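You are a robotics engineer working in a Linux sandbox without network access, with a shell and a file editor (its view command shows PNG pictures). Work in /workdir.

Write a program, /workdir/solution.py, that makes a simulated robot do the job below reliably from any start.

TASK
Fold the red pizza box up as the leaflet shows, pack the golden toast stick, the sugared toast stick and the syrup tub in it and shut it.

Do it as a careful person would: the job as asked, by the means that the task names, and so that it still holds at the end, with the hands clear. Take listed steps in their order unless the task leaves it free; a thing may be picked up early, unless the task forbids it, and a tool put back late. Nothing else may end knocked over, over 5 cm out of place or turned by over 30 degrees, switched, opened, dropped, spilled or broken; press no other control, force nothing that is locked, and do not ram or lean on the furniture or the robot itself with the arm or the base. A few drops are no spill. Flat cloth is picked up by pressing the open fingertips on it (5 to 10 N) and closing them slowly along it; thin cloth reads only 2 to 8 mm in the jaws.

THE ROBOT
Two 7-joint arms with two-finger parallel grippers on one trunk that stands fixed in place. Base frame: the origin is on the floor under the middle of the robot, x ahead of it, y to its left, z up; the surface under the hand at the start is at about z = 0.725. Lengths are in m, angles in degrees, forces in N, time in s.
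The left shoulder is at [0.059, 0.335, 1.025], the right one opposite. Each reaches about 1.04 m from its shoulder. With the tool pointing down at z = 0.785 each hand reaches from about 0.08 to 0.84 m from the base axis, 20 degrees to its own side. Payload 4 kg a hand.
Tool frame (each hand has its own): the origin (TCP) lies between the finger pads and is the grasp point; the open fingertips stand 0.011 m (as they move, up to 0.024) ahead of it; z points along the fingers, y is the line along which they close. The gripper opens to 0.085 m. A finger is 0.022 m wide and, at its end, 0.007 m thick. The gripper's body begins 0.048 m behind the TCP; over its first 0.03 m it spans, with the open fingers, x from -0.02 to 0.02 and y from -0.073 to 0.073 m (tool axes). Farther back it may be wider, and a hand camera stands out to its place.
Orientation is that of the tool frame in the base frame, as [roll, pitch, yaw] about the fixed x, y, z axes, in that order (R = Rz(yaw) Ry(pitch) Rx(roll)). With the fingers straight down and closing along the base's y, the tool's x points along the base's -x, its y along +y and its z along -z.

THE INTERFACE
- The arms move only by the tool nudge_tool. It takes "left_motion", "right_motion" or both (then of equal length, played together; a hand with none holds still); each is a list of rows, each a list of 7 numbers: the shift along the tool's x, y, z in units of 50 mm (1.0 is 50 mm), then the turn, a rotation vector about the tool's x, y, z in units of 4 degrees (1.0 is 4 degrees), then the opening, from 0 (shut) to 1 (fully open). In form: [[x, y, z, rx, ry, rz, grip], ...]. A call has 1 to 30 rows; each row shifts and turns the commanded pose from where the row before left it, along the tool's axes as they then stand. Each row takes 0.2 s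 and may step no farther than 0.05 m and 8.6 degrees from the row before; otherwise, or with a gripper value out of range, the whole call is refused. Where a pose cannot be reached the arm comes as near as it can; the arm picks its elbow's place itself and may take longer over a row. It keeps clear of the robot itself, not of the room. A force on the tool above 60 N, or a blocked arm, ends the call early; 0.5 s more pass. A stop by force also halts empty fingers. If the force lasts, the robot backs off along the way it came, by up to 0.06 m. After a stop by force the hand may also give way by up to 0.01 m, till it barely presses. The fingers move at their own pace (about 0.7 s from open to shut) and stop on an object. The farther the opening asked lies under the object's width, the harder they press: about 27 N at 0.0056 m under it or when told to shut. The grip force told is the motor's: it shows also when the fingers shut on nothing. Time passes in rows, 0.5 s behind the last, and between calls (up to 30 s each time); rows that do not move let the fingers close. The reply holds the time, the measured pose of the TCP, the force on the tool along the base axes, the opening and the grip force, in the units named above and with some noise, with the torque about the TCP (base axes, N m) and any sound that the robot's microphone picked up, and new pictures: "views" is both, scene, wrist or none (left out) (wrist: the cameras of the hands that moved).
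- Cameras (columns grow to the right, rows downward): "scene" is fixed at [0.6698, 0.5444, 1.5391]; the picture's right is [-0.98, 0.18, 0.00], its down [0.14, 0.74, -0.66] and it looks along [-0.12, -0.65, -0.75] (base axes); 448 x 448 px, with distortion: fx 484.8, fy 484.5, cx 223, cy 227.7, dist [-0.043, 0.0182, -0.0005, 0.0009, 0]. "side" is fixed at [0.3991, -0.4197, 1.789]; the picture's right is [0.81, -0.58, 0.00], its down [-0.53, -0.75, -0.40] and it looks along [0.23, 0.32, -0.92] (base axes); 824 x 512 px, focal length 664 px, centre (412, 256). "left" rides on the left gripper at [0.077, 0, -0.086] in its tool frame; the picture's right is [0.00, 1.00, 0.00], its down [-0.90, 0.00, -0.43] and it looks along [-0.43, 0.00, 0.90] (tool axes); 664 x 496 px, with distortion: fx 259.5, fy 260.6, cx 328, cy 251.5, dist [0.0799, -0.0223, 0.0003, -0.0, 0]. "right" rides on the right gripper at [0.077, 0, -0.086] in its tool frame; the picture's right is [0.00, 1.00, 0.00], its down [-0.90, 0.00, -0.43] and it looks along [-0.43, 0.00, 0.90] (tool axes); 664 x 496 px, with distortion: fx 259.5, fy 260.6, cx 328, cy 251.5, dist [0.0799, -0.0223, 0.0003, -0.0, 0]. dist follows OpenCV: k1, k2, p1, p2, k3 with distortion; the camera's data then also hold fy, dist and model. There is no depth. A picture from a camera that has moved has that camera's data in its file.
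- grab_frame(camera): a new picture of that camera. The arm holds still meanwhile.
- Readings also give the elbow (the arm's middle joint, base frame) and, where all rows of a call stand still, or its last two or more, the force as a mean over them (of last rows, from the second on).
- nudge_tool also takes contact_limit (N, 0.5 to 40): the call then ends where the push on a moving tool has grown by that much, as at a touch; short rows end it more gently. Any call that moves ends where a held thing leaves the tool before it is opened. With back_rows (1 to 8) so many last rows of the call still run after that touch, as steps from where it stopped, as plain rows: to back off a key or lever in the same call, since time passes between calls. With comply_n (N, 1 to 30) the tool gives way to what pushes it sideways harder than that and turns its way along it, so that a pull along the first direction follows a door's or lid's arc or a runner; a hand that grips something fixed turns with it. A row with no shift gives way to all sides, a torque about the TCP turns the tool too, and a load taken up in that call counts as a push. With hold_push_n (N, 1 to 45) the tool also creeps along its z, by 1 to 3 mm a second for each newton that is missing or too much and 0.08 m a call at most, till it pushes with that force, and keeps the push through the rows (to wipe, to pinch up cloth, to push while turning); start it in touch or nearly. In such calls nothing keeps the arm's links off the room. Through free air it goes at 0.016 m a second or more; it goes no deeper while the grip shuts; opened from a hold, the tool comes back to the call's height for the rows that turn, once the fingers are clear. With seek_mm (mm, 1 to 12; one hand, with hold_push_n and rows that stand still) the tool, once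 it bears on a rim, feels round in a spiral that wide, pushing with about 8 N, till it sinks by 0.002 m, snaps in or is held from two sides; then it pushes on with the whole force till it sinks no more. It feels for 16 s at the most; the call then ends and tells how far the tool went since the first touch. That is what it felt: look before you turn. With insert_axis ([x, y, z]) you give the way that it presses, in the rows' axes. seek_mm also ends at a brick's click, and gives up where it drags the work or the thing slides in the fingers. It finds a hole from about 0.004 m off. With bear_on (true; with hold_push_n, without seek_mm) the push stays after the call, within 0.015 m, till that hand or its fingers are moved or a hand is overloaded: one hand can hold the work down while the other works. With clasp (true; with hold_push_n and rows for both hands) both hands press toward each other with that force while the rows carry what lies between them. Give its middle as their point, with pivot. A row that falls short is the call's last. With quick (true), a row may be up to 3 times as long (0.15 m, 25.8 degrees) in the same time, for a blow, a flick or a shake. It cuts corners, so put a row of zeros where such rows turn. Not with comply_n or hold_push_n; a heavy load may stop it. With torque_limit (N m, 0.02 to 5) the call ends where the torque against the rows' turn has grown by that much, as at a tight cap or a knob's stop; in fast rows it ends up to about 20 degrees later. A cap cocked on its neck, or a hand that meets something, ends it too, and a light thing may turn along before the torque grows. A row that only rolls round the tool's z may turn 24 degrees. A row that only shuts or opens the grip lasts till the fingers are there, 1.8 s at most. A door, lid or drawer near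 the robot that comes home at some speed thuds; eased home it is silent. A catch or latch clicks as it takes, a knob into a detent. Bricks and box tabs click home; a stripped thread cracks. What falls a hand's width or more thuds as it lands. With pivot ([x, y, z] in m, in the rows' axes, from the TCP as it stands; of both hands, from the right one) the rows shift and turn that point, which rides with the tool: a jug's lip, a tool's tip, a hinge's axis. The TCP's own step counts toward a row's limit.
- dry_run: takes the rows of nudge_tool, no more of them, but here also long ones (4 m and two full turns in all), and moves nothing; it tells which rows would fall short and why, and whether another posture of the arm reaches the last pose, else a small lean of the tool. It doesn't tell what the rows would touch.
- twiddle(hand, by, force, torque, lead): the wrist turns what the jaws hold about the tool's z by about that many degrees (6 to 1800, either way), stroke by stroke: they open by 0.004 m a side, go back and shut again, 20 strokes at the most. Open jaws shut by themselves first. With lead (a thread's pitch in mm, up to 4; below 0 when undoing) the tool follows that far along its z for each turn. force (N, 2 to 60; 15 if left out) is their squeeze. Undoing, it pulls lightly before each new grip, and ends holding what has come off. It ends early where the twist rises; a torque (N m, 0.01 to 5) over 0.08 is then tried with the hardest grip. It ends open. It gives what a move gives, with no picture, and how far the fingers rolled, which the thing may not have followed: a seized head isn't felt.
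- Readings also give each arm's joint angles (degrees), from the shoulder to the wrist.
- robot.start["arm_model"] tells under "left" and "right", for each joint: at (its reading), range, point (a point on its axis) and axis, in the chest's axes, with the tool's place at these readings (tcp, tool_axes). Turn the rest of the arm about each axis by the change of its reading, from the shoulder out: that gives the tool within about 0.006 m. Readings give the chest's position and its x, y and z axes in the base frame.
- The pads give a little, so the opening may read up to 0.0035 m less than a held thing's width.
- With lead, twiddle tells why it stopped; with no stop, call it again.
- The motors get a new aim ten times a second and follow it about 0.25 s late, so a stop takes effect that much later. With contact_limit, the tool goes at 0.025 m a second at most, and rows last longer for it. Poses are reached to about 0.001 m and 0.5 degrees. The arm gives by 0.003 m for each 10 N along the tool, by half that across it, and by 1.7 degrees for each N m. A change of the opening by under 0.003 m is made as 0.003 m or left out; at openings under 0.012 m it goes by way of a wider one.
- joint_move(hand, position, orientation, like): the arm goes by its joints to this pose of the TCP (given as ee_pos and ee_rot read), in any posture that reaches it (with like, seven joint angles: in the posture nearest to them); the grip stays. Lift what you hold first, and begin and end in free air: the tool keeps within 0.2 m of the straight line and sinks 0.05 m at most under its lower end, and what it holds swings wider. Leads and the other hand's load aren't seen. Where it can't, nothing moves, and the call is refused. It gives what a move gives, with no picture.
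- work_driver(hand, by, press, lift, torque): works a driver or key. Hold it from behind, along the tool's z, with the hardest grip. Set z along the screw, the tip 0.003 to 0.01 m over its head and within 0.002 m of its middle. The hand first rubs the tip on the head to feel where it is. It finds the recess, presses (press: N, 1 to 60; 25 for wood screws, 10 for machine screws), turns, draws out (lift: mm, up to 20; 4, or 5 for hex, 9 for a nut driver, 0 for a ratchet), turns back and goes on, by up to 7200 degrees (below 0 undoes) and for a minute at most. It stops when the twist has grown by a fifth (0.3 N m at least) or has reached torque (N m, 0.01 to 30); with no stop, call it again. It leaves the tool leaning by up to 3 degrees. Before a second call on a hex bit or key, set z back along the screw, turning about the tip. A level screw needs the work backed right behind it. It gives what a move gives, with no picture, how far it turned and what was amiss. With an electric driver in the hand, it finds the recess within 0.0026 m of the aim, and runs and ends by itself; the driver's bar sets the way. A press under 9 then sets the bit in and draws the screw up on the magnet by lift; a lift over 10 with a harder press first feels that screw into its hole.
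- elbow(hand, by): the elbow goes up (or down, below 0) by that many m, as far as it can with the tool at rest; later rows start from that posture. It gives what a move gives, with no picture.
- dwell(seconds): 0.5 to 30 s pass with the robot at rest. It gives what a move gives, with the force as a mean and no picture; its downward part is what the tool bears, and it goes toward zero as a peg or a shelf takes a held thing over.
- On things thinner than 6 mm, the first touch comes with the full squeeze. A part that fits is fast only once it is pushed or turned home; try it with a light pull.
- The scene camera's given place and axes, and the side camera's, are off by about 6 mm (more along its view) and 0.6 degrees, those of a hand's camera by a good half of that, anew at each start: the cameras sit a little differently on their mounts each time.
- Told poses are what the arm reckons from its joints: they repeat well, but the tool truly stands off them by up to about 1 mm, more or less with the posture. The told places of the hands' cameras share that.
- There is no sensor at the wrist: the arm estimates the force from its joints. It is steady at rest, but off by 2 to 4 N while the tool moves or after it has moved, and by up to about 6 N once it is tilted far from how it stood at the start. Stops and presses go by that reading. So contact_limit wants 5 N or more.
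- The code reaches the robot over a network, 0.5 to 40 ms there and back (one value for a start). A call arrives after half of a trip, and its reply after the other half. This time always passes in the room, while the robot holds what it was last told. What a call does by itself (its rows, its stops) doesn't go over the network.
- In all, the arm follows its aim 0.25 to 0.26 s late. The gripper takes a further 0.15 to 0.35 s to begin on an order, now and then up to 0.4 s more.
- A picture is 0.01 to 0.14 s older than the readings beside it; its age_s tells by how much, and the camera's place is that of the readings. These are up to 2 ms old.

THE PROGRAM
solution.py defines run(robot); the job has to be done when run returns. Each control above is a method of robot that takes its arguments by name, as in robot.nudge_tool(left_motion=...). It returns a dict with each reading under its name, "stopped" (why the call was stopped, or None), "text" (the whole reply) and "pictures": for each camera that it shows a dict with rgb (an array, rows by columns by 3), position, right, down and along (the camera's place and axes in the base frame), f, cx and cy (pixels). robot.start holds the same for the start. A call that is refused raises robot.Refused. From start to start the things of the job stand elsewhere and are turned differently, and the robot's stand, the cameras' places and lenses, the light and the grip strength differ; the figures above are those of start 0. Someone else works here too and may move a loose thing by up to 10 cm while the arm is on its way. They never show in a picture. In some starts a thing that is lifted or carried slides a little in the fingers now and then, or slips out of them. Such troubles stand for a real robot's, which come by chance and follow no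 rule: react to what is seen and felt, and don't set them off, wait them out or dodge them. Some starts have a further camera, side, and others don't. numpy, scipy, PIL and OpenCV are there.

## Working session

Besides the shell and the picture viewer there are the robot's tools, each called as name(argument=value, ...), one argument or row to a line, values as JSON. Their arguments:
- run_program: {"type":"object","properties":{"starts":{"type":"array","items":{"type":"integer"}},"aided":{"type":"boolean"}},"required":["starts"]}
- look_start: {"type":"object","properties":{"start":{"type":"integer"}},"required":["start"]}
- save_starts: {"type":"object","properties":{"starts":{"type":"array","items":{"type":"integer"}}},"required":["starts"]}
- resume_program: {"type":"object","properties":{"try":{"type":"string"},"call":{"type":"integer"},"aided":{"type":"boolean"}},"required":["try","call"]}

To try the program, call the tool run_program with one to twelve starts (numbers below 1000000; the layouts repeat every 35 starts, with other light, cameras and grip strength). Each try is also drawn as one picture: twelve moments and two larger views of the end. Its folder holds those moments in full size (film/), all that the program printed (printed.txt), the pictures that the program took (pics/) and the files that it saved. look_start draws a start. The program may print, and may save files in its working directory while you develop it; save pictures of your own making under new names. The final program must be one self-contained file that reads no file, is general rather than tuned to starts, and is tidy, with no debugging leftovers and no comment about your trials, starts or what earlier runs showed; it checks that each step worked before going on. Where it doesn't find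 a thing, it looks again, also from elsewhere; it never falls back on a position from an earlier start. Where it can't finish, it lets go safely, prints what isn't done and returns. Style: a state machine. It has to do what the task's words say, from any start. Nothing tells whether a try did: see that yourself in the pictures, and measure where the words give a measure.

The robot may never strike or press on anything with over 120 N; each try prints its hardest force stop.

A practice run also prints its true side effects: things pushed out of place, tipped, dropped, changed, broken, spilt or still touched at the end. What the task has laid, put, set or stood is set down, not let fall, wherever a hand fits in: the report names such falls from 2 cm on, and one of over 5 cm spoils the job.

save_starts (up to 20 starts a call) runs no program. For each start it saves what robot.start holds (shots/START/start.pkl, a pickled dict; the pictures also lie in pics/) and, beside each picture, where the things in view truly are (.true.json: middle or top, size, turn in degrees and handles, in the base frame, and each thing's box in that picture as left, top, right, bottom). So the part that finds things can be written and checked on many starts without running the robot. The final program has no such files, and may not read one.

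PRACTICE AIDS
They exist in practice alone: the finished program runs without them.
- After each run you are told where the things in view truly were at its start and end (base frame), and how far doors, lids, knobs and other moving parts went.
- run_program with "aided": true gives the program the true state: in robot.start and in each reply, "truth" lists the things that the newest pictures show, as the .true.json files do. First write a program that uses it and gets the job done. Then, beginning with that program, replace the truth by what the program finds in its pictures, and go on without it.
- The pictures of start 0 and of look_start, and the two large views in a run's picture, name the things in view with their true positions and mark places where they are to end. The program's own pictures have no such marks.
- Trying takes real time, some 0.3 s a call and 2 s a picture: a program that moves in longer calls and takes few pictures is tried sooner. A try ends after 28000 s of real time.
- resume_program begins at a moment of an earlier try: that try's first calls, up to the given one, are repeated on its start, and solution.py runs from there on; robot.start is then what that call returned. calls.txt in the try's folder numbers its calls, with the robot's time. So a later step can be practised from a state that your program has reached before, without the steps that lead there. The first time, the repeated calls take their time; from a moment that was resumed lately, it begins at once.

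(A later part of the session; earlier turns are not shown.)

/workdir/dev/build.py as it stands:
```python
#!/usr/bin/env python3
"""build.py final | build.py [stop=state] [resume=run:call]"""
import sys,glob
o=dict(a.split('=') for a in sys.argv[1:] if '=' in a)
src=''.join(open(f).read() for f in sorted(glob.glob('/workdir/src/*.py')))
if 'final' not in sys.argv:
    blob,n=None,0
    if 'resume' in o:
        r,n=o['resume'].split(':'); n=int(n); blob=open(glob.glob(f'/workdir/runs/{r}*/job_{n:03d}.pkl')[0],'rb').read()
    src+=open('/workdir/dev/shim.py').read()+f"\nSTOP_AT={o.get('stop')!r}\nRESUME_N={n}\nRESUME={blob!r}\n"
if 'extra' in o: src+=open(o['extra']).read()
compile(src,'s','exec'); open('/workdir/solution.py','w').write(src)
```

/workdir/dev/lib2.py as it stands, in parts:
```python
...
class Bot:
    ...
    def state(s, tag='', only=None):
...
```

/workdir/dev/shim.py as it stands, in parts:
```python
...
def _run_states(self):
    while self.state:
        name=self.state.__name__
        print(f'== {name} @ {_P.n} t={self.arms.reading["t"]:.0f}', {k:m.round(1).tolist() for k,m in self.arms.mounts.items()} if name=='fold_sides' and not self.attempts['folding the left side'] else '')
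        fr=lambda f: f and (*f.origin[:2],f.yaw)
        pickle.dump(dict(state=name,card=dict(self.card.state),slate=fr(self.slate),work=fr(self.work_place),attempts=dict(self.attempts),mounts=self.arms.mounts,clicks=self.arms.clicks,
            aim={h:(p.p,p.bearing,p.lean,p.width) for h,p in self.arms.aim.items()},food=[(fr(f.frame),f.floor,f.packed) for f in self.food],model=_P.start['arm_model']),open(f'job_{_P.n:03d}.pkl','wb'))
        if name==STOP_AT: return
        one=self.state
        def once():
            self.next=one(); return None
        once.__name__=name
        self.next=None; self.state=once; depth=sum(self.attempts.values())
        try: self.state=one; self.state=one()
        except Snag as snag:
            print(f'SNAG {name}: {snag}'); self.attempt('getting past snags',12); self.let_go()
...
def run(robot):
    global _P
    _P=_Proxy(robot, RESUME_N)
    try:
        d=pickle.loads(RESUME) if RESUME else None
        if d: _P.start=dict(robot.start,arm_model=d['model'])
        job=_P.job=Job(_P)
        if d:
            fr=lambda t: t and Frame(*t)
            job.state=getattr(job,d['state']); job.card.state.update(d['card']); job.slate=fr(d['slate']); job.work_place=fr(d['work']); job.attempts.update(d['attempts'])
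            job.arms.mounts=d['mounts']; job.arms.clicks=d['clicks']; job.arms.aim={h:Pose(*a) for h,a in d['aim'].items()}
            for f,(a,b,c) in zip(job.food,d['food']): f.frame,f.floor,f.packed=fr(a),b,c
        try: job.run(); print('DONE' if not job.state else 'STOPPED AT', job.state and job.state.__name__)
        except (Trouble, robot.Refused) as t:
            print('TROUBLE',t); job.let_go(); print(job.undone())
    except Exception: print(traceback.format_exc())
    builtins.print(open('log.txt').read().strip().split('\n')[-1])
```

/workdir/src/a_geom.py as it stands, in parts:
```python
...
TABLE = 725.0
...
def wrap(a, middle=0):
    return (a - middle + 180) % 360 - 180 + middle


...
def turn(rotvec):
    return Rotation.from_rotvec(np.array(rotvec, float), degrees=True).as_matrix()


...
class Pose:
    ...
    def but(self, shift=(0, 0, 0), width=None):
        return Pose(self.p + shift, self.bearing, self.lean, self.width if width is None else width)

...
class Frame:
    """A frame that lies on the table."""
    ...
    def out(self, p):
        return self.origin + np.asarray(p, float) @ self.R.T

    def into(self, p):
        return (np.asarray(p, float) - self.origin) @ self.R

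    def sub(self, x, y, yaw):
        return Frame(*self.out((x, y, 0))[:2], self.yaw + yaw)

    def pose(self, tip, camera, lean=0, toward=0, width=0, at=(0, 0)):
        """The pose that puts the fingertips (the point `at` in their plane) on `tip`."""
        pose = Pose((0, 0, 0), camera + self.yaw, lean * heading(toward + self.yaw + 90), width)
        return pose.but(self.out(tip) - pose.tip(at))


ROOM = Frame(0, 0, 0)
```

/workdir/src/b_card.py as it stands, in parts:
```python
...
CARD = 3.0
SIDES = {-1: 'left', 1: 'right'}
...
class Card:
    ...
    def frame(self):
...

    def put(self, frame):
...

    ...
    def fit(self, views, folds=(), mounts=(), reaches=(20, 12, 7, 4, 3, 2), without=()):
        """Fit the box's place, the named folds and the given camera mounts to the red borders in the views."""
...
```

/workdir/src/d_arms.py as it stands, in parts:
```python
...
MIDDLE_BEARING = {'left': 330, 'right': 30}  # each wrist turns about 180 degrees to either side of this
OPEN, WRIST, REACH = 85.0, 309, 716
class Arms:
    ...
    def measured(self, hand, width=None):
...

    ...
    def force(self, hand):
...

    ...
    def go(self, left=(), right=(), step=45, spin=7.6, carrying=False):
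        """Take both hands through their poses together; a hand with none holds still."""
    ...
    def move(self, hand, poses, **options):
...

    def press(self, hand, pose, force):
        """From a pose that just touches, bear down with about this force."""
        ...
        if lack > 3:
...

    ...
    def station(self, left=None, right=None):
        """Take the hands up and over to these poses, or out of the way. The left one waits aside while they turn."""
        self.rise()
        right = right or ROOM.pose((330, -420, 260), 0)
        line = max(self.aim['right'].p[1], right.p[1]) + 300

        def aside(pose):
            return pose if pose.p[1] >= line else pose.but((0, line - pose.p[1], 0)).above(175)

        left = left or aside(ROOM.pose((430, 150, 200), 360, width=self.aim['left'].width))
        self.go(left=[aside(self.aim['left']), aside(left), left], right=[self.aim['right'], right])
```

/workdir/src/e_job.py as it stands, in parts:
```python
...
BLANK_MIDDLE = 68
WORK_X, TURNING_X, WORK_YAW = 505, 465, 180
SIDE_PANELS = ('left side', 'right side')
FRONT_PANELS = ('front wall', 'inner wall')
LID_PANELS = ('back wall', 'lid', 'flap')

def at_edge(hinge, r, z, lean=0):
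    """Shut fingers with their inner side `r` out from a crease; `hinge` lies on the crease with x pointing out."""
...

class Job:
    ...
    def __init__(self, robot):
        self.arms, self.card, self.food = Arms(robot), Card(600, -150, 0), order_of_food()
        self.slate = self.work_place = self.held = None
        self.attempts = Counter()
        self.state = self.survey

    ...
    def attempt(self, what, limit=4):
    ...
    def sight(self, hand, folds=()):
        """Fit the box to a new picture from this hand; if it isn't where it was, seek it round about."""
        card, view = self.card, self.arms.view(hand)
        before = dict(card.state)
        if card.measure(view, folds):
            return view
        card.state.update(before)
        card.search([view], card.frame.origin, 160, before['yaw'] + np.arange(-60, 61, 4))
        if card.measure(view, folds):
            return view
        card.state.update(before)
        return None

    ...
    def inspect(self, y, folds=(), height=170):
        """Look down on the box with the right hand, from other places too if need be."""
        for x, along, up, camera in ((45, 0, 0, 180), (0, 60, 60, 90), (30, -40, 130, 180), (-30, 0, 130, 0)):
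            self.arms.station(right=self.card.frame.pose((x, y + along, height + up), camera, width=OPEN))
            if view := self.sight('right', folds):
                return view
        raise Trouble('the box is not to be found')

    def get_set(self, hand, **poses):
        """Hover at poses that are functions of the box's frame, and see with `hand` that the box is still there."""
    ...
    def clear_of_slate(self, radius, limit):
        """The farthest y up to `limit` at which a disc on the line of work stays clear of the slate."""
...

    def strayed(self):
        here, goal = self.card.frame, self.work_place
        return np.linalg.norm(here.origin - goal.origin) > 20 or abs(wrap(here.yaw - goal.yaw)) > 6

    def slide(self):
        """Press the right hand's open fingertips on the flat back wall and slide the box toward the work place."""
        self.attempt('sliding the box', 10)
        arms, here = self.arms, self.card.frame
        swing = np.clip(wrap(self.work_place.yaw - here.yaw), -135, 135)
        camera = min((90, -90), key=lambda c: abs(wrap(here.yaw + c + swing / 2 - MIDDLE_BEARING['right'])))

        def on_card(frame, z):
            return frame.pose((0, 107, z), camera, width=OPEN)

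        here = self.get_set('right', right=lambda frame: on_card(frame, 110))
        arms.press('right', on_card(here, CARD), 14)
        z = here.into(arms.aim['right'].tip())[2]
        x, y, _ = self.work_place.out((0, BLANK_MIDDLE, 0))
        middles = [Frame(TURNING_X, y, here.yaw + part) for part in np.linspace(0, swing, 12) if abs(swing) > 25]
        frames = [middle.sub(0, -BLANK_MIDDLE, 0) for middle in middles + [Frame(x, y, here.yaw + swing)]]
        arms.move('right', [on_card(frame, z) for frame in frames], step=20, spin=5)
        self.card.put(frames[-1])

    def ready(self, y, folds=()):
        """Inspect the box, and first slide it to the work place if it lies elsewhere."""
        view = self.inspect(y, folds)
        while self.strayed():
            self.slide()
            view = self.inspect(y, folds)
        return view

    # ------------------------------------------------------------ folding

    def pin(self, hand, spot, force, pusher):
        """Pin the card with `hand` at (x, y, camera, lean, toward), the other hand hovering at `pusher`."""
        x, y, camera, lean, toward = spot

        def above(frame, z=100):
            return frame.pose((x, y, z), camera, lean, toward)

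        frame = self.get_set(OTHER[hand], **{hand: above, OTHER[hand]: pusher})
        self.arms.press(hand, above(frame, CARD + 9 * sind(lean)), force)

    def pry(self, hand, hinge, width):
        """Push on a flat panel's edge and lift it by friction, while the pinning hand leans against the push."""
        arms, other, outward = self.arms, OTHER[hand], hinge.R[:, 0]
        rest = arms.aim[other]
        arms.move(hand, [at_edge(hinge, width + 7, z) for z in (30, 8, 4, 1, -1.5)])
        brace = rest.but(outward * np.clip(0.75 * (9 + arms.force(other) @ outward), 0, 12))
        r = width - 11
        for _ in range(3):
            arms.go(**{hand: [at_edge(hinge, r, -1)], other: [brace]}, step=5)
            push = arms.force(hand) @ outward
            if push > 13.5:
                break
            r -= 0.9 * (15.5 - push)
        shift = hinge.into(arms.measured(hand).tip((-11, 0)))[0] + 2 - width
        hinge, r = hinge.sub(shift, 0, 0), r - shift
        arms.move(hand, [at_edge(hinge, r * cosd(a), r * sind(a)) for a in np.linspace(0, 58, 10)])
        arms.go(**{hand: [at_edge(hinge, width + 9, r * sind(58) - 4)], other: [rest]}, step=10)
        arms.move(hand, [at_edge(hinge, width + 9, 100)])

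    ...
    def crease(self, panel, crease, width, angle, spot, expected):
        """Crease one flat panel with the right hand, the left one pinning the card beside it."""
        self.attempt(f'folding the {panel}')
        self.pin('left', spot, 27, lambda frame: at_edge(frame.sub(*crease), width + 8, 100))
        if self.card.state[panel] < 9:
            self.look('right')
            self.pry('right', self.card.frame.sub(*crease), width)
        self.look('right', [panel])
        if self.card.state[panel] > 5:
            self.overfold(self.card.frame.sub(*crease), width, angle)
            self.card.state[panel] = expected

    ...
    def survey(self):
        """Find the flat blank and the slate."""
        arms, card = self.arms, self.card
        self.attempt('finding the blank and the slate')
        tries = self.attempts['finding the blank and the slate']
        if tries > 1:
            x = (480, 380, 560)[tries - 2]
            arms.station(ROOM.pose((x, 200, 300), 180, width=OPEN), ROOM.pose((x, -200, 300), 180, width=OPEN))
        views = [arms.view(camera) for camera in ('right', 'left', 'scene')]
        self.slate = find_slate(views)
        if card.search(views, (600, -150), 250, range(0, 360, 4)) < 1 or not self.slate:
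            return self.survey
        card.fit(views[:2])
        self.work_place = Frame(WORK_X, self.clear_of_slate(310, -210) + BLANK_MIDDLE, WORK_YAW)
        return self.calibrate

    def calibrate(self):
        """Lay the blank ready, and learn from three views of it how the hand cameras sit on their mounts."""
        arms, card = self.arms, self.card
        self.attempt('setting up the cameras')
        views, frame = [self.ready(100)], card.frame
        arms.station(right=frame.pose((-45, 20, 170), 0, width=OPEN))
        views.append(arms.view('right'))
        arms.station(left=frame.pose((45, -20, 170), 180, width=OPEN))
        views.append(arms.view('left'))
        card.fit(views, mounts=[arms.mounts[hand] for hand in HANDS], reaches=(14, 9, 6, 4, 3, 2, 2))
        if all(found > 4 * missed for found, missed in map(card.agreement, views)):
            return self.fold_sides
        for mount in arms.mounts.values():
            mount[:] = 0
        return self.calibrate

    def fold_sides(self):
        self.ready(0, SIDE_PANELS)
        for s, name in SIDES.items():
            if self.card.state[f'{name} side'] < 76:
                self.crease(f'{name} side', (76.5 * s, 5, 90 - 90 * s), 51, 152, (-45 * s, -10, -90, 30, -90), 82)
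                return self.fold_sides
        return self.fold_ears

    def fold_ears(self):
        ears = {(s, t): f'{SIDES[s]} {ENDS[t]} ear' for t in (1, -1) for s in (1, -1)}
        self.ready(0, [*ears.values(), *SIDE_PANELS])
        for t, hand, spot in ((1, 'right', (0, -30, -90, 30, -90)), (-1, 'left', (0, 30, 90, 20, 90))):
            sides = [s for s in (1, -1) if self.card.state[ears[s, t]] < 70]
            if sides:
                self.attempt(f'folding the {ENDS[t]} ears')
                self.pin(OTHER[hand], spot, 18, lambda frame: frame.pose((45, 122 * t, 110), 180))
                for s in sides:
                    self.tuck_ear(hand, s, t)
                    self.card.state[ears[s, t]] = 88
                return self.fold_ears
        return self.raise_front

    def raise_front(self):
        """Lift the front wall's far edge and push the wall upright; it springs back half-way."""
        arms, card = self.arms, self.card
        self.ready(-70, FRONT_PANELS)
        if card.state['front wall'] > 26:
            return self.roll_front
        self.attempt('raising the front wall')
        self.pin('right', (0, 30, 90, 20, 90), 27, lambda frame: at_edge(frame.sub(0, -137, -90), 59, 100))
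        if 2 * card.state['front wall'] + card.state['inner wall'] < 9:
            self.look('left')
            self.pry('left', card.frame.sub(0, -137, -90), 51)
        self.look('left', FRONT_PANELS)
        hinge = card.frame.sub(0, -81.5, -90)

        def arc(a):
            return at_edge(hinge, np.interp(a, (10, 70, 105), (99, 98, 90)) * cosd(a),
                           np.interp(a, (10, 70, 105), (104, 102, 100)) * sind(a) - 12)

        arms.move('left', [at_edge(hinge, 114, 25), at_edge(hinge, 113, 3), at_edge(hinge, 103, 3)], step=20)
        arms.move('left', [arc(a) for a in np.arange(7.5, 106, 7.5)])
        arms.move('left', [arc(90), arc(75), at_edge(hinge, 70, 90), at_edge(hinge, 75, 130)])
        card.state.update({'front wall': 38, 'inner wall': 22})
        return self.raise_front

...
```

```bash
cd /workdir; python3 - <<'E'
s=open('src/e_job.py').read()
a=s.index("    def strayed(self):"); b=s.index("    # ------------------------------------------------------------ folding")
s=s[:a]+'''    def slide(self):
        """Press the right hand's fingertips on the flat blank and drag it to where it has room to turn."""
        self.attempt('sliding the blank', 8)
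        arms = self.arms

        def on_card(frame, z):
            return frame.pose((0, BLANK_MIDDLE - 40, z), -frame.yaw, width=OPEN)

        here = self.get_set('right', right=lambda frame: on_card(frame, 130))
        arms.press('right', on_card(here, CARD), 16)
        way = self.turning_place - here.out((0, BLANK_MIDDLE, 0))
        way *= min(1, 180 / np.linalg.norm(way))
        arms.move('right', [arms.aim['right'].but(SLIP * way)], step=8)
        self.card.put(Frame(*(here.origin + way)[:2], here.yaw))

    def haul(self, s):
        """Pinch the standing side `s` with the right hand, turn the box clear of the slate and take it to work."""
        self.attempt('placing the box', 8)
        arms, goal, yaw = self.arms, self.work_place, self.card.frame.yaw
        swing = wrap(goal.yaw - yaw)
        camera = min((90, -90), key=lambda c: abs(wrap(yaw + c + swing / 2 - MIDDLE_BEARING['right'])))

        def astride(frame, z, width):
            return frame.pose((79 * s, 15, z), camera, width=width)

        here = self.get_set('right', right=lambda frame: astride(frame, 130, 50))
        frames = [Frame(*self.turning_place[:2], yaw + part).sub(0, -BLANK_MIDDLE, 0)
                  for part in np.linspace(0, swing, 12) if abs(swing) > 25]
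        arms.move('right', [astride(here, 25, 50)] + [astride(here, 25, 0)] * 4, step=30)
        arms.move('right', [astride(frame, 26, 0) for frame in frames + [goal]], step=25, spin=5)
        arms.move('right', [astride(goal, 25, 40)] * 4 + [astride(goal, 100, 40)])
        self.card.put(goal)

    def ready(self, y, folds=()):
        """Inspect the box, and first bring it to the place for the next step if it lies elsewhere."""
        while True:
            view, here, goal = self.inspect(y, folds), self.card.frame, self.work_place
            standing = [s for s, name in SIDES.items() if self.card.state[f'{name} side'] > 70]
            if not standing and np.linalg.norm(self.turning_place - here.out((0, BLANK_MIDDLE, 0))) > 50:
                self.slide()
            elif standing and (np.linalg.norm(here.origin - goal.origin) > 25 or abs(wrap(here.yaw - goal.yaw)) > 7):
                self.haul(standing[0])
            else:
                return view

'''+s[b:]
s=s.replace("WORK_X, TURNING_X, WORK_YAW = 505, 465, 180\n","WORK_X, TURNING_X, WORK_YAW = 505, 465, 180\nSLIP = 1.2  # fingers that drag flat card travel about this much farther than it does\nPRY_HOLD = 30  # newtons with which the card is pinned while a panel is pried up\n")
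s=s.replace("self.slate = self.work_place = self.held = None","self.slate = self.turning_place = self.work_place = self.held = None")
s=s.replace("before['yaw'] + np.arange(-60, 61, 4))","range(0, 360, 4))")
s=s.replace('''        for x, along, up, camera in ((45, 0, 0, 180), (0, 60, 60, 90), (30, -40, 130, 180), (-30, 0, 130, 0)):
            self.arms.station(right=self.card.frame.pose((x, y + along, height + up), camera, width=OPEN))
''','''        spot = self.card.frame.out((0, y, height - TABLE))
        for *shift, camera in ((-45, 0, 0, 0), (0, -60, 60, -90), (-30, 40, 130, 0), (30, 0, 130, 180)):
            self.arms.station(right=ROOM.pose(spot + shift, camera, width=OPEN))
''')
a=s.index("        arms.move(hand, [at_edge(hinge, width + 7, z)"); b=s.index("        shift = hinge.into(arms.measured")
s=s[:a]+'''        arms.move(hand, [at_edge(hinge, width + 7, z) for z in (30, 8, 4, 1, -1.5)])
        brace = rest.but(outward * np.clip(0.75 * (9 + arms.force(other) @ outward), 0, 12))
        r, z = width - 9, -1
        for _ in range(4):
            z += 0.3 * np.clip(arms.force(hand)[2] - 6, 0, 8)
            brace = brace.but((0, 0, -0.6 * max(0, PRY_HOLD - 2 - arms.force(other)[2])))
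            arms.go(**{hand: [at_edge(hinge, r, z)], other: [brace]}, step=5)
            push = arms.force(hand) @ outward
            if push > 14 and arms.force(hand)[2] < 10 and arms.force(other)[2] > PRY_HOLD - 6:
                break
            r -= 0.8 * max(0, 16 - push)
'''+s[b:]
s=s.replace("self.pin('left', spot, 27,","self.pin('left', spot, PRY_HOLD,").replace("(0, 30, 90, 20, 90), 27,","(0, 30, 90, 20, 90), PRY_HOLD,")
s=s.replace('''        self.work_place = Frame(WORK_X, self.clear_of_slate(310, -210) + BLANK_MIDDLE, WORK_YAW)
''','''        y = self.clear_of_slate(310, -210)
        self.turning_place, self.work_place = ROOM.out((TURNING_X, y, 0)), Frame(WORK_X, y + BLANK_MIDDLE, WORK_YAW)
''')
a=s.index("        views, frame = [self.ready(100)]"); b=s.index("        card.fit(views, mounts=")
s=s[:a]+'''        views, spot = [self.ready(BLANK_MIDDLE)], card.frame.out((0, 20, 170 - TABLE))
        for hand, shift, camera in (('right', (45, 0, 0), 180), ('left', (-45, 30, 0), 0)):
            arms.station(**{hand: ROOM.pose(spot + shift, camera, width=OPEN)})
            views.append(arms.view(hand))
'''+s[b:]
a=s.index("    def fold_sides(self):"); b=s.index("    def fold_ears(self):")
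s=s[:a]+'''    def fold_sides(self):
        """The side that faces the right arm comes first, since the box is turned by it."""
        self.ready(0, SIDE_PANELS)
        yaw = self.card.frame.yaw
        for s in sorted(SIDES, key=lambda s: abs(wrap(yaw + 90 - 90 * s + 50))):
            panel, outward = f'{SIDES[s]} side', wrap(yaw + 90 - 90 * s, -50)
            if self.card.state[panel] < 76:
                away = np.clip(90, outward + 90, outward + 270) - yaw
                self.crease(panel, (76.5 * s, 5, 90 - 90 * s), 51, 152, (-38 * s, -10, away, 30, away), 82)
                return self.fold_sides
        return self.fold_ears

'''+s[b:]
open('src/e_job.py','w').write(s)
s=open('src/d_arms.py').read()
s=s.replace('''        self.go(left=[aside(self.aim['left']), aside(left), left], right=[self.aim['right'], right])
''','''        self.go(left=[aside(self.aim['left']), aside(left), left, left], right=[self.aim['right'], right])
        self.aim = {hand: pose.but(self.measured(hand).p - pose.p) for hand, pose in self.aim.items()}
''')
open('src/d_arms.py','w').write(s)
s=open('dev/shim.py').read()
s=s.replace("work=fr(self.work_place),","work=fr(self.work_place),turn=self.turning_place,").replace("job.attempts.update(d['attempts'])","job.attempts.update(d['attempts']); job.turning_place=d['turn']")
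open('dev/shim.py','w').write(s)
E
cat > dev/l <<'E'
#!/bin/bash
# l RUNPREFIX [from-state-regex] : compact log
for d in /workdir/runs/$1*; do echo "--- $d"; sed 's/  */ /g; s/\[ /[/g; s/; the commanded pose.*//; s/-0 /0 /g' $d/log.txt | grep -v "rise<\|station<" | sed -n "/${2:-.}/,\$p" | cut -c1-${W:-200}; done
E
cat > dev/b <<'E'
#!/bin/bash
# brief log: states, snags, bad sights
for d in /workdir/runs/$1*; do echo "--- $d"; sed 's/  */ /g; s/\[ /[/g; s/; the commanded pose.*//; s/-0 /0 /g' $d/log.txt | grep -v "^ \[" | grep -v "SEE .* ok ([0-9]*, [0-9]*) at [^A-Z]*s$" | sed -n "/${2:-.}/,\$p" | cut -c1-${W:-170}; done
E
chmod +x dev/l dev/b; python3 dev/build.py stop=crease_lid
```

```text
(no output)
```

run_program(
  starts=[1,28,23],
  aided=true,
)

```text
start 1: the program ran to its end; ended at 350 s after 207 calls; force stops 0; side effects: none; picture: runs/045_start1/film.png
truly, at the start (base frame, m): red pizza box middle [0.494, -0.013, 0.726], turned 50.0 degrees; golden toast stick middle [0.529, 0.235, 0.743], turned -90.0 degrees; red pizza box inside top [0.493, -0.012, 0.728], turned 50.0 degrees; sugared toast stick middle [0.589, 0.231, 0.743], turned -99.0 degrees; syrup tub middle [0.654, 0.227, 0.747], turned -94.0 degrees; purple straw middle [0.57, 0.35, 0.8], turned 0.0 degrees; yellow straw middle [0.62, 0.35, 0.8], turned 0.0 degrees; red pizza box left side middle [0.429, -0.092, 0.726], turned to -0.0 degrees (shut 90.0, open 0.0); green straw middle [0.67, 0.35, 0.8], turned 0.0 degrees; red pizza box left back ear middle [0.347, -0.023, 0.726], turned to 0.0 degrees (shut 90.0, open 0.0); red pizza box left front ear middle [0.511, -0.161, 0.726], turned to -0.0 degrees (shut 90.0, open 0.0); red pizza box back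 wall middle [0.412, 0.055, 0.726], turned to -0.0 degrees (shut 90.0, open 0.0); red pizza box front wall middle [0.577, -0.082, 0.726], turned to -0.0 degrees (shut 90.0, open 0.0); red pizza box right lid wing middle [0.39, 0.193, 0.726], turned to 0.0 degrees (shut 90.0, open 0.0); serving slate middle [0.594, 0.231, 0.729], turned -94.0 degrees; red pizza box right back ear middle [0.477, 0.133, 0.726], turned to 0.0 degrees (shut 90.0, open 0.0)
truly, at the end (base frame, m): red pizza box middle [0.501, -0.149, 0.726], turned -177.0 degrees; golden toast stick middle [0.529, 0.235, 0.743], turned -90.0 degrees; red pizza box inside top [0.501, -0.151, 0.728], turned -177.0 degrees; sugared toast stick middle [0.589, 0.231, 0.743], turned -99.0 degrees; syrup tub middle [0.654, 0.227, 0.747], turned -94.0 degrees; purple straw middle [0.57, 0.35, 0.8], turned 0.0 degrees; serving slate middle [0.594, 0.231, 0.729], turned -94.0 degrees; yellow straw middle [0.62, 0.35, 0.8], turned 0.0 degrees; red pizza box left side middle [0.59, -0.144, 0.749], turned to 61.1 degrees (shut 90.0, open 0.0); red pizza box inner wall middle [0.494, -0.017, 0.771], turned to 73.9 degrees (shut 90.0, open 0.0); red pizza box right back ear middle [0.449, -0.229, 0.759], turned to 91.4 degrees (shut 90.0, open 0.0); red pizza box wall top middle [0.494, -0.016, 0.745], turned to 5.3 degrees (shut 90.0, open 0.0); red pizza box left front ear middle [0.587, -0.037, 0.747], turned to -7.3 degrees (shut 90.0, open 0.0); red pizza box right side middle [0.417, -0.153, 0.751], turned to 73.4 degrees (shut 90.0, open 0.0); green straw middle [0.67, 0.35, 0.8], turned 0.0 degrees; straw holder middle [0.62, 0.35, 0.741], turned 0.0 degrees
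truly, parts that move: red pizza box left side turns from 90 (shut) to 0 (open) degrees: -0 at the start, -0 to 144.1 on the way, 61.1 at the end; red pizza box left back ear turns from 90 (shut) to 0 (open) degrees: 0 at the start, -21.7 to 0.4 on the way, -5.6 at the end; red pizza box left front ear turns from 90 (shut) to 0 (open) degrees: -0 at the start, -21.7 to 0.4 on the way, -7.3 at the end; red pizza box back wall turns from 90 (shut) to 0 (open) degrees: -0 at the start, -0.6 to 0.3 on the way, -0 at the end; red pizza box front wall turns from 90 (shut) to 0 (open) degrees: -0 at the start, -0 to 63.5 on the way, 19.4 at the end; red pizza box right lid wing turns from 90 (shut) to 0 (open) degrees: 0 at the start, 0 to 0.1 on the way, 0.1 at the end; red pizza box right back ear turns from 90 (shut) to 0 (open) degrees: 0 at the start, -24.5 to 159.3 on the way, 91.4 at the end; red pizza box lid turns from 90 (shut) to 0 (open) degrees: 0 at the start, -0.2 to 0.2 on the way, -0 at the end
['folding the box', 'packing the golden toast stick', 'packing the sugared toast stick', 'packing the syrup tub', 'shutting the box']

start 28: the program ran to its end; ended at 330 s after 196 calls; force stops 0; side effects: none; picture: runs/045_start28/film.png
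truly, at the start (base frame, m): red pizza box middle [0.7, -0.317, 0.726], turned 175.0 degrees; golden toast stick middle [0.585, 0.035, 0.743], turned 1.0 degrees; red pizza box inside top [0.7, -0.318, 0.728], turned 175.0 degrees; sugared toast stick middle [0.588, 0.095, 0.743], turned -8.0 degrees; syrup tub middle [0.591, 0.16, 0.747], turned -3.0 degrees; red pizza box right side middle [0.598, -0.307, 0.726], turned to -0.0 degrees (shut 90.0, open 0.0); red pizza box right back ear middle [0.589, -0.414, 0.726], turned to 0.0 degrees (shut 90.0, open 0.0); red pizza box right front ear middle [0.608, -0.2, 0.726], turned to -0.0 degrees (shut 90.0, open 0.0); red pizza box back wall middle [0.691, -0.423, 0.726], turned to -0.0 degrees (shut 90.0, open 0.0); red pizza box front wall middle [0.71, -0.21, 0.726], turned to -0.0 degrees (shut 90.0, open 0.0); red pizza box right lid wing middle [0.59, -0.52, 0.726], turned to 0.0 degrees (shut 90.0, open 0.0); red pizza box wall top middle [0.712, -0.181, 0.726], turned to -0.0 degrees (shut 90.0, open 0.0); red pizza box inner wall middle [0.715, -0.153, 0.726], turned to 0.0 degrees (shut 90.0, open 0.0); red pizza box lid middle [0.681, -0.525, 0.726], turned to 0.0 degrees (shut 90.0, open 0.0); red pizza box left side middle [0.802, -0.326, 0.726], turned to -0.0 degrees (shut 90.0, open 0.0); red pizza box left back ear middle [0.792, -0.432, 0.726], turned to 0.0 degrees (shut 90.0, open 0.0)
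truly, at the end (base frame, m): red pizza box middle [0.51, -0.246, 0.726], turned -179.0 degrees; golden toast stick middle [0.585, 0.035, 0.743], turned 1.0 degrees; red pizza box inside top [0.51, -0.248, 0.728], turned -179.0 degrees; sugared toast stick middle [0.588, 0.095, 0.743], turned -8.0 degrees; syrup tub middle [0.591, 0.16, 0.747], turned -3.0 degrees; red pizza box right front ear middle [0.424, -0.14, 0.751], turned to -10.5 degrees (shut 90.0, open 0.0); red pizza box right side middle [0.431, -0.247, 0.752], turned to 84.2 degrees (shut 90.0, open 0.0); red pizza box left front ear middle [0.56, -0.166, 0.756], turned to 88.5 degrees (shut 90.0, open 0.0); red pizza box front wall middle [0.509, -0.139, 0.727], turned to 0.3 degrees (shut 90.0, open 0.0); red pizza box wall top middle [0.508, -0.11, 0.727], turned to 1.3 degrees (shut 90.0, open 0.0); red pizza box inner wall middle [0.508, -0.083, 0.736], turned to 19.1 degrees (shut 90.0, open 0.0); red pizza box left side middle [0.59, -0.245, 0.752], turned to 81.9 degrees (shut 90.0, open 0.0); red pizza box left back ear middle [0.563, -0.324, 0.756], turned to 89.1 degrees (shut 90.0, open 0.0); red pizza box right back ear middle [0.428, -0.354, 0.751], turned to -10.5 degrees (shut 90.0, open 0.0); red pizza box back wall middle [0.512, -0.353, 0.727], turned to 0.0 degrees (shut 90.0, open 0.0); serving slate middle [0.588, 0.1, 0.729], turned -3.0 degrees
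truly, parts that move: red pizza box right side turns from 90 (shut) to 0 (open) degrees: -0 at the start, -0 to 145.6 on the way, 84.2 at the end; red pizza box right back ear turns from 90 (shut) to 0 (open) degrees: 0 at the start, -26 to 0.4 on the way, -10.5 at the end; red pizza box right front ear turns from 90 (shut) to 0 (open) degrees: -0 at the start, -26 to -0 on the way, -10.5 at the end; red pizza box back wall turns from 90 (shut) to 0 (open) degrees: -0 at the start, -0 to 0.2 on the way, 0 at the end; red pizza box front wall turns from 90 (shut) to 0 (open) degrees: -0 at the start, -0 to 3.9 on the way, 0.3 at the end; red pizza box right lid wing turns from 90 (shut) to 0 (open) degrees: 0 at the start, 0 to 0.1 on the way, 0.1 at the end; red pizza box wall top turns from 90 (shut) to 0 (open) degrees: -0 at the start, -0 to 13.9 on the way, 1.3 at the end; red pizza box inner wall turns from 90 (shut) to 0 (open) degrees: 0 at the start, 0 to 45.8 on the way, 19.1 at the end
['folding the box', 'packing the golden toast stick', 'packing the sugared toast stick', 'packing the syrup tub', 'shutting the box']

start 23: the program ran to its end; ended at 128 s after 103 calls; force stops 0; side effects: none; picture: runs/045_start23/film.png
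truly, at the start (base frame, m): red pizza box middle [0.622, -0.107, 0.726], turned -143.0 degrees; golden toast stick middle [0.675, 0.185, 0.743], turned 77.0 degrees; red pizza box inside top [0.623, -0.108, 0.728], turned -143.0 degrees; sugared toast stick middle [0.618, 0.202, 0.743], turned 68.0 degrees; syrup tub middle [0.556, 0.22, 0.747], turned 73.0 degrees; purple straw middle [0.67, 0.35, 0.8], turned 0.0 degrees; red pizza box right side middle [0.54, -0.168, 0.726], turned to -0.0 degrees (shut 90.0, open 0.0); red pizza box right front ear middle [0.476, -0.081, 0.726], turned to -0.0 degrees (shut 90.0, open 0.0); red pizza box right back ear middle [0.604, -0.253, 0.726], turned to 0.0 degrees (shut 90.0, open 0.0); yellow straw middle [0.72, 0.35, 0.8], turned 0.0 degrees; serving slate middle [0.613, 0.203, 0.729], turned 73.0 degrees; purple straw cap middle [0.655, 0.42, 0.735], turned -90.0 degrees; red pizza box front wall middle [0.558, -0.021, 0.726], turned to -0.0 degrees (shut 90.0, open 0.0); red pizza box back wall middle [0.686, -0.193, 0.726], turned to -0.0 degrees (shut 90.0, open 0.0); red pizza box wall top middle [0.541, 0.002, 0.726], turned to -0.0 degrees (shut 90.0, open 0.0); green straw middle [0.77, 0.35, 0.8], turned 0.0 degrees
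truly, at the end (base frame, m): red pizza box middle [0.672, -0.481, 0.727], turned -101.0 degrees; golden toast stick middle [0.675, 0.185, 0.743], turned 77.0 degrees; red pizza box inside top [0.674, -0.481, 0.728], turned -101.0 degrees; sugared toast stick middle [0.618, 0.202, 0.743], turned 68.0 degrees; syrup tub middle [0.556, 0.22, 0.747], turned 73.0 degrees; red pizza box right front ear middle [0.548, -0.561, 0.726], turned to 0.0 degrees (shut 90.0, open 0.0); red pizza box front wall middle [0.567, -0.46, 0.727], turned to 0.0 degrees (shut 90.0, open 0.0); red pizza box wall top middle [0.539, -0.455, 0.727], turned to 0.3 degrees (shut 90.0, open 0.0); red pizza box inner wall middle [0.511, -0.45, 0.727], turned to -0.0 degrees (shut 90.0, open 0.0); red pizza box right side middle [0.653, -0.581, 0.727], turned to -0.0 degrees (shut 90.0, open 0.0); red pizza box left front ear middle [0.586, -0.36, 0.727], turned to 0.2 degrees (shut 90.0, open 0.0); red pizza box left side middle [0.692, -0.38, 0.727], turned to 0.2 degrees (shut 90.0, open 0.0); red pizza box right back ear middle [0.758, -0.601, 0.727], turned to 0.5 degrees (shut 90.0, open 0.0); red pizza box back wall middle [0.778, -0.501, 0.727], turned to -0.0 degrees (shut 90.0, open 0.0); red pizza box left back ear middle [0.797, -0.401, 0.727], turned to 0.3 degrees (shut 90.0, open 0.0); red pizza box right lid wing middle [0.864, -0.611, 0.727], turned to 0.1 degrees (shut 90.0, open 0.0)
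truly, parts that move: red pizza box right side turns from 90 (shut) to 0 (open) degrees: -0 at the start, -0 to -0 on the way, -0 at the end; red pizza box right front ear turns from 90 (shut) to 0 (open) degrees: -0 at the start, -0 to 0.2 on the way, 0 at the end; red pizza box right back ear turns from 90 (shut) to 0 (open) degrees: 0 at the start, 0 to 0.6 on the way, 0.5 at the end; red pizza box front wall turns from 90 (shut) to 0 (open) degrees: -0 at the start, -0 to 0.1 on the way, 0 at the end; red pizza box back wall turns from 90 (shut) to 0 (open) degrees: -0 at the start, -0 to -0 on the way, -0 at the end; red pizza box wall top turns from 90 (shut) to 0 (open) degrees: -0 at the start, -0 to 0.3 on the way, 0.3 at the end; red pizza box right lid wing turns from 90 (shut) to 0 (open) degrees: 0 at the start, 0 to 0.2 on the way, 0.1 at the end; red pizza box inner wall turns from 90 (shut) to 0 (open) degrees: 0 at the start, 0 to 0 on the way, -0 at the end
['folding the box', 'packing the golden toast stick', 'packing the sugared toast stick', 'packing the syrup tub', 'shutting the box']
```

```bash
cd /workdir; dev/l 045_start23 | head -60
```

```text
--- /workdir/runs/045_start23
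== survey @ 0 t=0 
== calibrate @ 6 t=3 
 !! 8 ['left hand out of reach, approached as far as the arm can: row 9 (row 9: joint 6, 7 at its end (1 is at the shoulder); short by 0.005 m and 4.0 degrees)']
 SEE 10 right ok (214, 20) at 622 -107 216.5 err -0.2 -0.4 -0.5 0.1s
 SEE 14 right ok (192, 82) at 620 -105 216.4 err -1.7 1.9 -0.6 0.1s
 [15] 13s press<slide r [115 -261 -0] e[115 -289 3] F[3 2 8] w86/0 || 622 -107 217
 [16] 14s press<slide r [115 -261 -1] e[115 -289 8] F[6 3 18] w86/1 || 622 -107 217
 [17] 20s slide<ready r [83 -54 -2] e[-117 -1 6] F[2 -7 11] w88/3 || 720 -222 214
 !! 18 ['stopped in row 3 (right hand): the held thing left the tool
 !! 19 ['left hand out of reach, approached as far as the arm can: row 4 (row 4: joint 6, 7 at its end (1 is at the shoulder); short by 0.001 m and 4.0 degrees)']
 !! 20 ["left hand out of reach, approached as far as the arm can: row 5 (row 5: the arm would meet the robot's body; short by 0.011 m and 0.0 degrees)"]
 SEE 22 right BAD (25, 214) at 437 -203 225.6 err -286.5 25.1 11.6 0.1s
 SEE 22 right ok (101, 37) at 723 -228 213.3 err -1.0 -0.4 -0.7 0.1s
 !! 24 ["left hand out of reach, approached as far as the arm can: row 3 (row 3: the arm would meet the robot's body; short by 0.038 m and 0.0 degrees)"]
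 SEE 26 right ok (172, 4) at 726 -227 213.8 err 2.3 1.2 -0.2 0.1s
 !! 27 ['right hand out of reach, approached as far as the arm can: row 5 (row 5: joint 4 at its end (1 is at the shoulder); short by 0.018 m and 0.0 degrees)']
 [27] 33s press<slide r [-123 -274 47] e[-123 -302 50] F[2 1 -0] w85/0 ELBOW 1.0768 [32 83 -18 5 18 92 58] || 724 -228 214
 [28] 34s press<slide r [-123 -274 37] e[-123 -302 50] F[1 1 0] w85/0 ELBOW 1.0831 [32 82 -18 9 18 89 58] || 724 -228 214
 [29] 40s slide<ready r [32 -122 36] e[-114 9 49] F[1 -1 -0] w85/0 || 724 -228 214
 !! 31 ["left hand out of reach, approached as far as the arm can: row 2 (row 2: the arm would meet the robot's body; short by 0.043 m and 0.0 degrees)"]
 SEE 33 right BAD (17, 270) at 571 -175 207.2 err -153.1 52.9 -6.8 0.1s
 SEE 33 right ok (264, 16) at 724 -225 213.6 err 0.3 2.8 -0.4 0.2s
 !! 35 ["left hand out of reach, approached as far as the arm can: row 2 (row 2: the arm would meet the robot's body; short by 0.042 m and 0.0 degrees)"]
 SEE 37 right ok (259, 20) at 724 -225 213.6 err 0.3 2.8 -0.4 0.1s
 !! 38 ['right hand out of reach, approached as far as the arm can: row 4 (row 4: joint 4 at its end (1 is at the shoulder); short by 0.007 m and 0.0 degrees)']
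 [38] 49s press<slide r [-109 -131 47] e[-109 -159 50] F[1 1 -0] w85/0 ELBOW 1.0689 [22 84 -16 2 16 93 70] || 724 -228 214
 [39] 50s press<slide r [-109 -130 38] e[-109 -158 51] F[2 0 -1] w85/0 ELBOW 1.075 [21 83 -17 6 17 90 69] || 724 -228 214
 [40] 56s slide<ready r [45 21 36] e[-101 151 49] F[1 0 -1] w85/0 || 724 -228 214
 !! 42 ["left hand out of reach, approached as far as the arm can: row 2 (row 2: the arm would meet the robot's body; short by 0.043 m and 0.0 degrees)"]
 SEE 44 right BAD (0, 209) at 549 -183 213.6 err -174.6 45.1 -0.4 0.1s
 SEE 44 right ok (192, 36) at 725 -230 214.3 err 0.6 -1.6 0.3 0.1s
 !! 46 ["left hand out of reach, approached as far as the arm can: row 2 (row 2: the arm would meet the robot's body; short by 0.043 m and 0.0 degrees)"]
 SEE 48 right ok (195, 36) at 725 -229 214.2 err 0.8 -1.4 0.2 0.1s
 [49] 64s press<slide r [22 -25 2] e[22 -53 6] F[4 -1 10] w86/0 || 724 -228 214
 [50] 65s press<slide r [22 -25 2] e[22 -53 9] F[6 -2 16] w86/0 || 724 -228 214
 [51] 71s slide<ready r [173 122 1] e[30 255 8] F[-4 -5 14] w87/2 || 692 -389 230
 !! 53 ["left hand out of reach, approached as far as the arm can: row 2 (row 2: the arm would meet the robot's body; short by 0.043 m and 0.0 degrees)"]
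 SEE 55 right BAD (11, 121) at 578 -172 201.4 err -113.4 217.7 -29.6 0.1s
 SEE 55 right ok (154, 69) at 694 -393 231.4 err 2.9 -2.8 0.4 0.1s
 !! 57 ["left hand out of reach, approached as far as the arm can: row 2 (row 2: the arm would meet the robot's body; short by 0.043 m and 0.0 degrees)"]
 SEE 59 right BAD (143, 84) at 692 -391 231.5 err 1.3 -1.3 0.5 0.1s
 SEE 59 right BAD (139, 88) at 692 -391 231.5 err 1.2 -1.3 0.5 0.1s
SNAG calibrate: the box is not to be made out
 !! 60 ["left hand out of reach, approached as far as the arm can: row 6 (row 6: the arm would meet the robot's body; short by 0.0 m and 8.0 degrees)"]
 [60] 80s let_go<_run_states l [-300 -844 199] e[0 0 -2] F[0 0 2] w85/0 | r [53 -18 112] e[0 0 -1] F[1 0 -0] w85/0 || 691 -390 231
== calibrate @ 61 t=80 
 !! 63 ["left hand out of reach, approached as far as the arm can: row 4 (row 4: the arm would meet the robot's body; short by 0.006 m and 2.0 degrees)"]
 SEE 65 right ok (188, 51) at 693 -392 231.4 err 2.5 -2.3 0.4 0.1s
 !! 67 ["left hand out of reach, approached as far as the arm can: row 2 (row 2: the arm would meet the robot's body; short by 0.042 m and 0.0 degrees)"]
 SEE 69 right ok (189, 52) at 693 -392 231.3 err 2.3 -2.0 0.3 0.1s
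 [70] 89s press<slide r [5 -76 2] e[5 -105 6] F[4 -2 11] w86/0 || 691 -390 231
 [71] 90s press<slide r [5 -76 2] e[5 -105 9] F[5 -3 16] w86/1 || 691 -390 231
 !! 72 ['the right forearm leant on something, up to 69 N', 'stopped in row 27 (right hand): the arm was blocked (forearm on something outside)
 [72] 96s slide<ready r [176 1 2] e[0 0 0] F[2 1 2] w86/2 || 674 -480 259
SNAG calibrate: stopped in row 27 (right hand): the arm was blocked (forearm on something outside)
 !! 73 ['the right forearm leant on something, up to 5 N']
 [73] 97s let_go<_run_states l [-254 -798 201] e[0 0 -0] F[0 -1 -0] w85/0 Q [81 50 136 140 -33 82 -174] | r [176 2 3] e[0 1 -1] F[0 0 1] w86/0 || 674 -480 259
letting go: an arm touched something
 !! 74 ['the right forearm leant on something, up to 9 N']
```

```bash
cd /workdir; sed 's/  */ /g; s/\[ /[/g' runs/045_start23/log.txt | head -16 | cut -c1-250; head -20 runs/045_start23/calls.txt | cut -c1-300
```

```text
== survey @ 0 t=0 
== calibrate @ 6 t=3 
 [7] 4s rise<station l [-165 -419 229] e[-0 0 0] F[-0 0 0] w85/0 | r [134 -1 227] e[0 0 0] F[0 0 0] w85/0 || 622 -107 217
 !! 8 ['left hand out of reach, approached as far as the arm can: row 9 (row 9: joint 6, 7 at its end (1 is at the shoulder); short by 0.005 m and 4.0 degrees)']
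 [8] 7s station<inspect l [-113 -389 220] e[-112 -70 20] F[-0 1 1] w85/0 Q [50 76 122 100 -68 117 -175] | r [101 13 208] e[65 -29 38] F[1 1 -0] w85/0 || 622 -107 217
 SEE 10 right ok (214, 20) at 622 -107 216.5 err -0.2 -0.4 -0.5 0.1s
 [11] 8s rise<station l [-112 -391 220] e[-0 -0 0] F[-0 0 1] w85/0 Q [50 75 122 100 -68 117 -175] | r [103 11 208] e[0 0 0] F[1 1 -0] w85/0 || 622 -107 217
 [12] 10s station<get_set l [-124 -504 200] e[-113 -167 -0] F[-0 1 -0] w85/0 | r [141 -86 131] e[141 -114 1] F[1 0 -0] w85/0 || 622 -107 217
 SEE 14 right ok (192, 82) at 620 -105 216.4 err -1.7 1.9 -0.6 0.1s
 [15] 13s press<slide r [115 -261 -0] e[115 -289 3] F[3 2 8] w86/0 || 622 -107 217
 [16] 14s press<slide r [115 -261 -1] e[115 -289 8] F[6 3 18] w86/1 || 622 -107 217
 [17] 20s slide<ready r [83 -54 -2] e[-117 -1 6] F[2 -7 11] w88/3 || 720 -222 214
 !! 18 ['stopped in row 3 (right hand): the held thing left the tool; the commanded pose is now the measured one']
 !! 19 ['left hand out of reach, approached as far as the arm can: row 4 (row 4: joint 6, 7 at its end (1 is at the shoulder); short by 0.001 m and 4.0 degrees)']
 [19] 22s rise<station l [-289 -436 199] e[0 -1 -1] F[-1 0 1] w85/0 ELBOW 1.105 [38 78 127 113 -62 117 -175] | r [-55 18 51] e[-88 3 -49] F[2 1 -0] w85/0 || 724 -228 214
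 !! 20 ["left hand out of reach, approached as far as the arm can: row 5 (row 5: the arm would meet the robot's body; short by 0.011 m and 0.0 degrees)"]
1 1.2 s nudge_tool
2 1.3 s grab_frame
3 2.0 s nudge_tool
4 2.0 s grab_frame
5 2.7 s nudge_tool
6 2.8 s grab_frame
7 4.2 s nudge_tool
8 6.6 s nudge_tool
9 7.3 s nudge_tool
10 7.3 s grab_frame
11 8.4 s nudge_tool
12 10.1 s nudge_tool
13 10.8 s nudge_tool
14 10.8 s grab_frame
15 13.3 s nudge_tool
16 14.0 s nudge_tool
17 19.9 s nudge_tool
18 20.8 s nudge_tool
19 22.1 s nudge_tool
20 23.8 s nudge_tool
```

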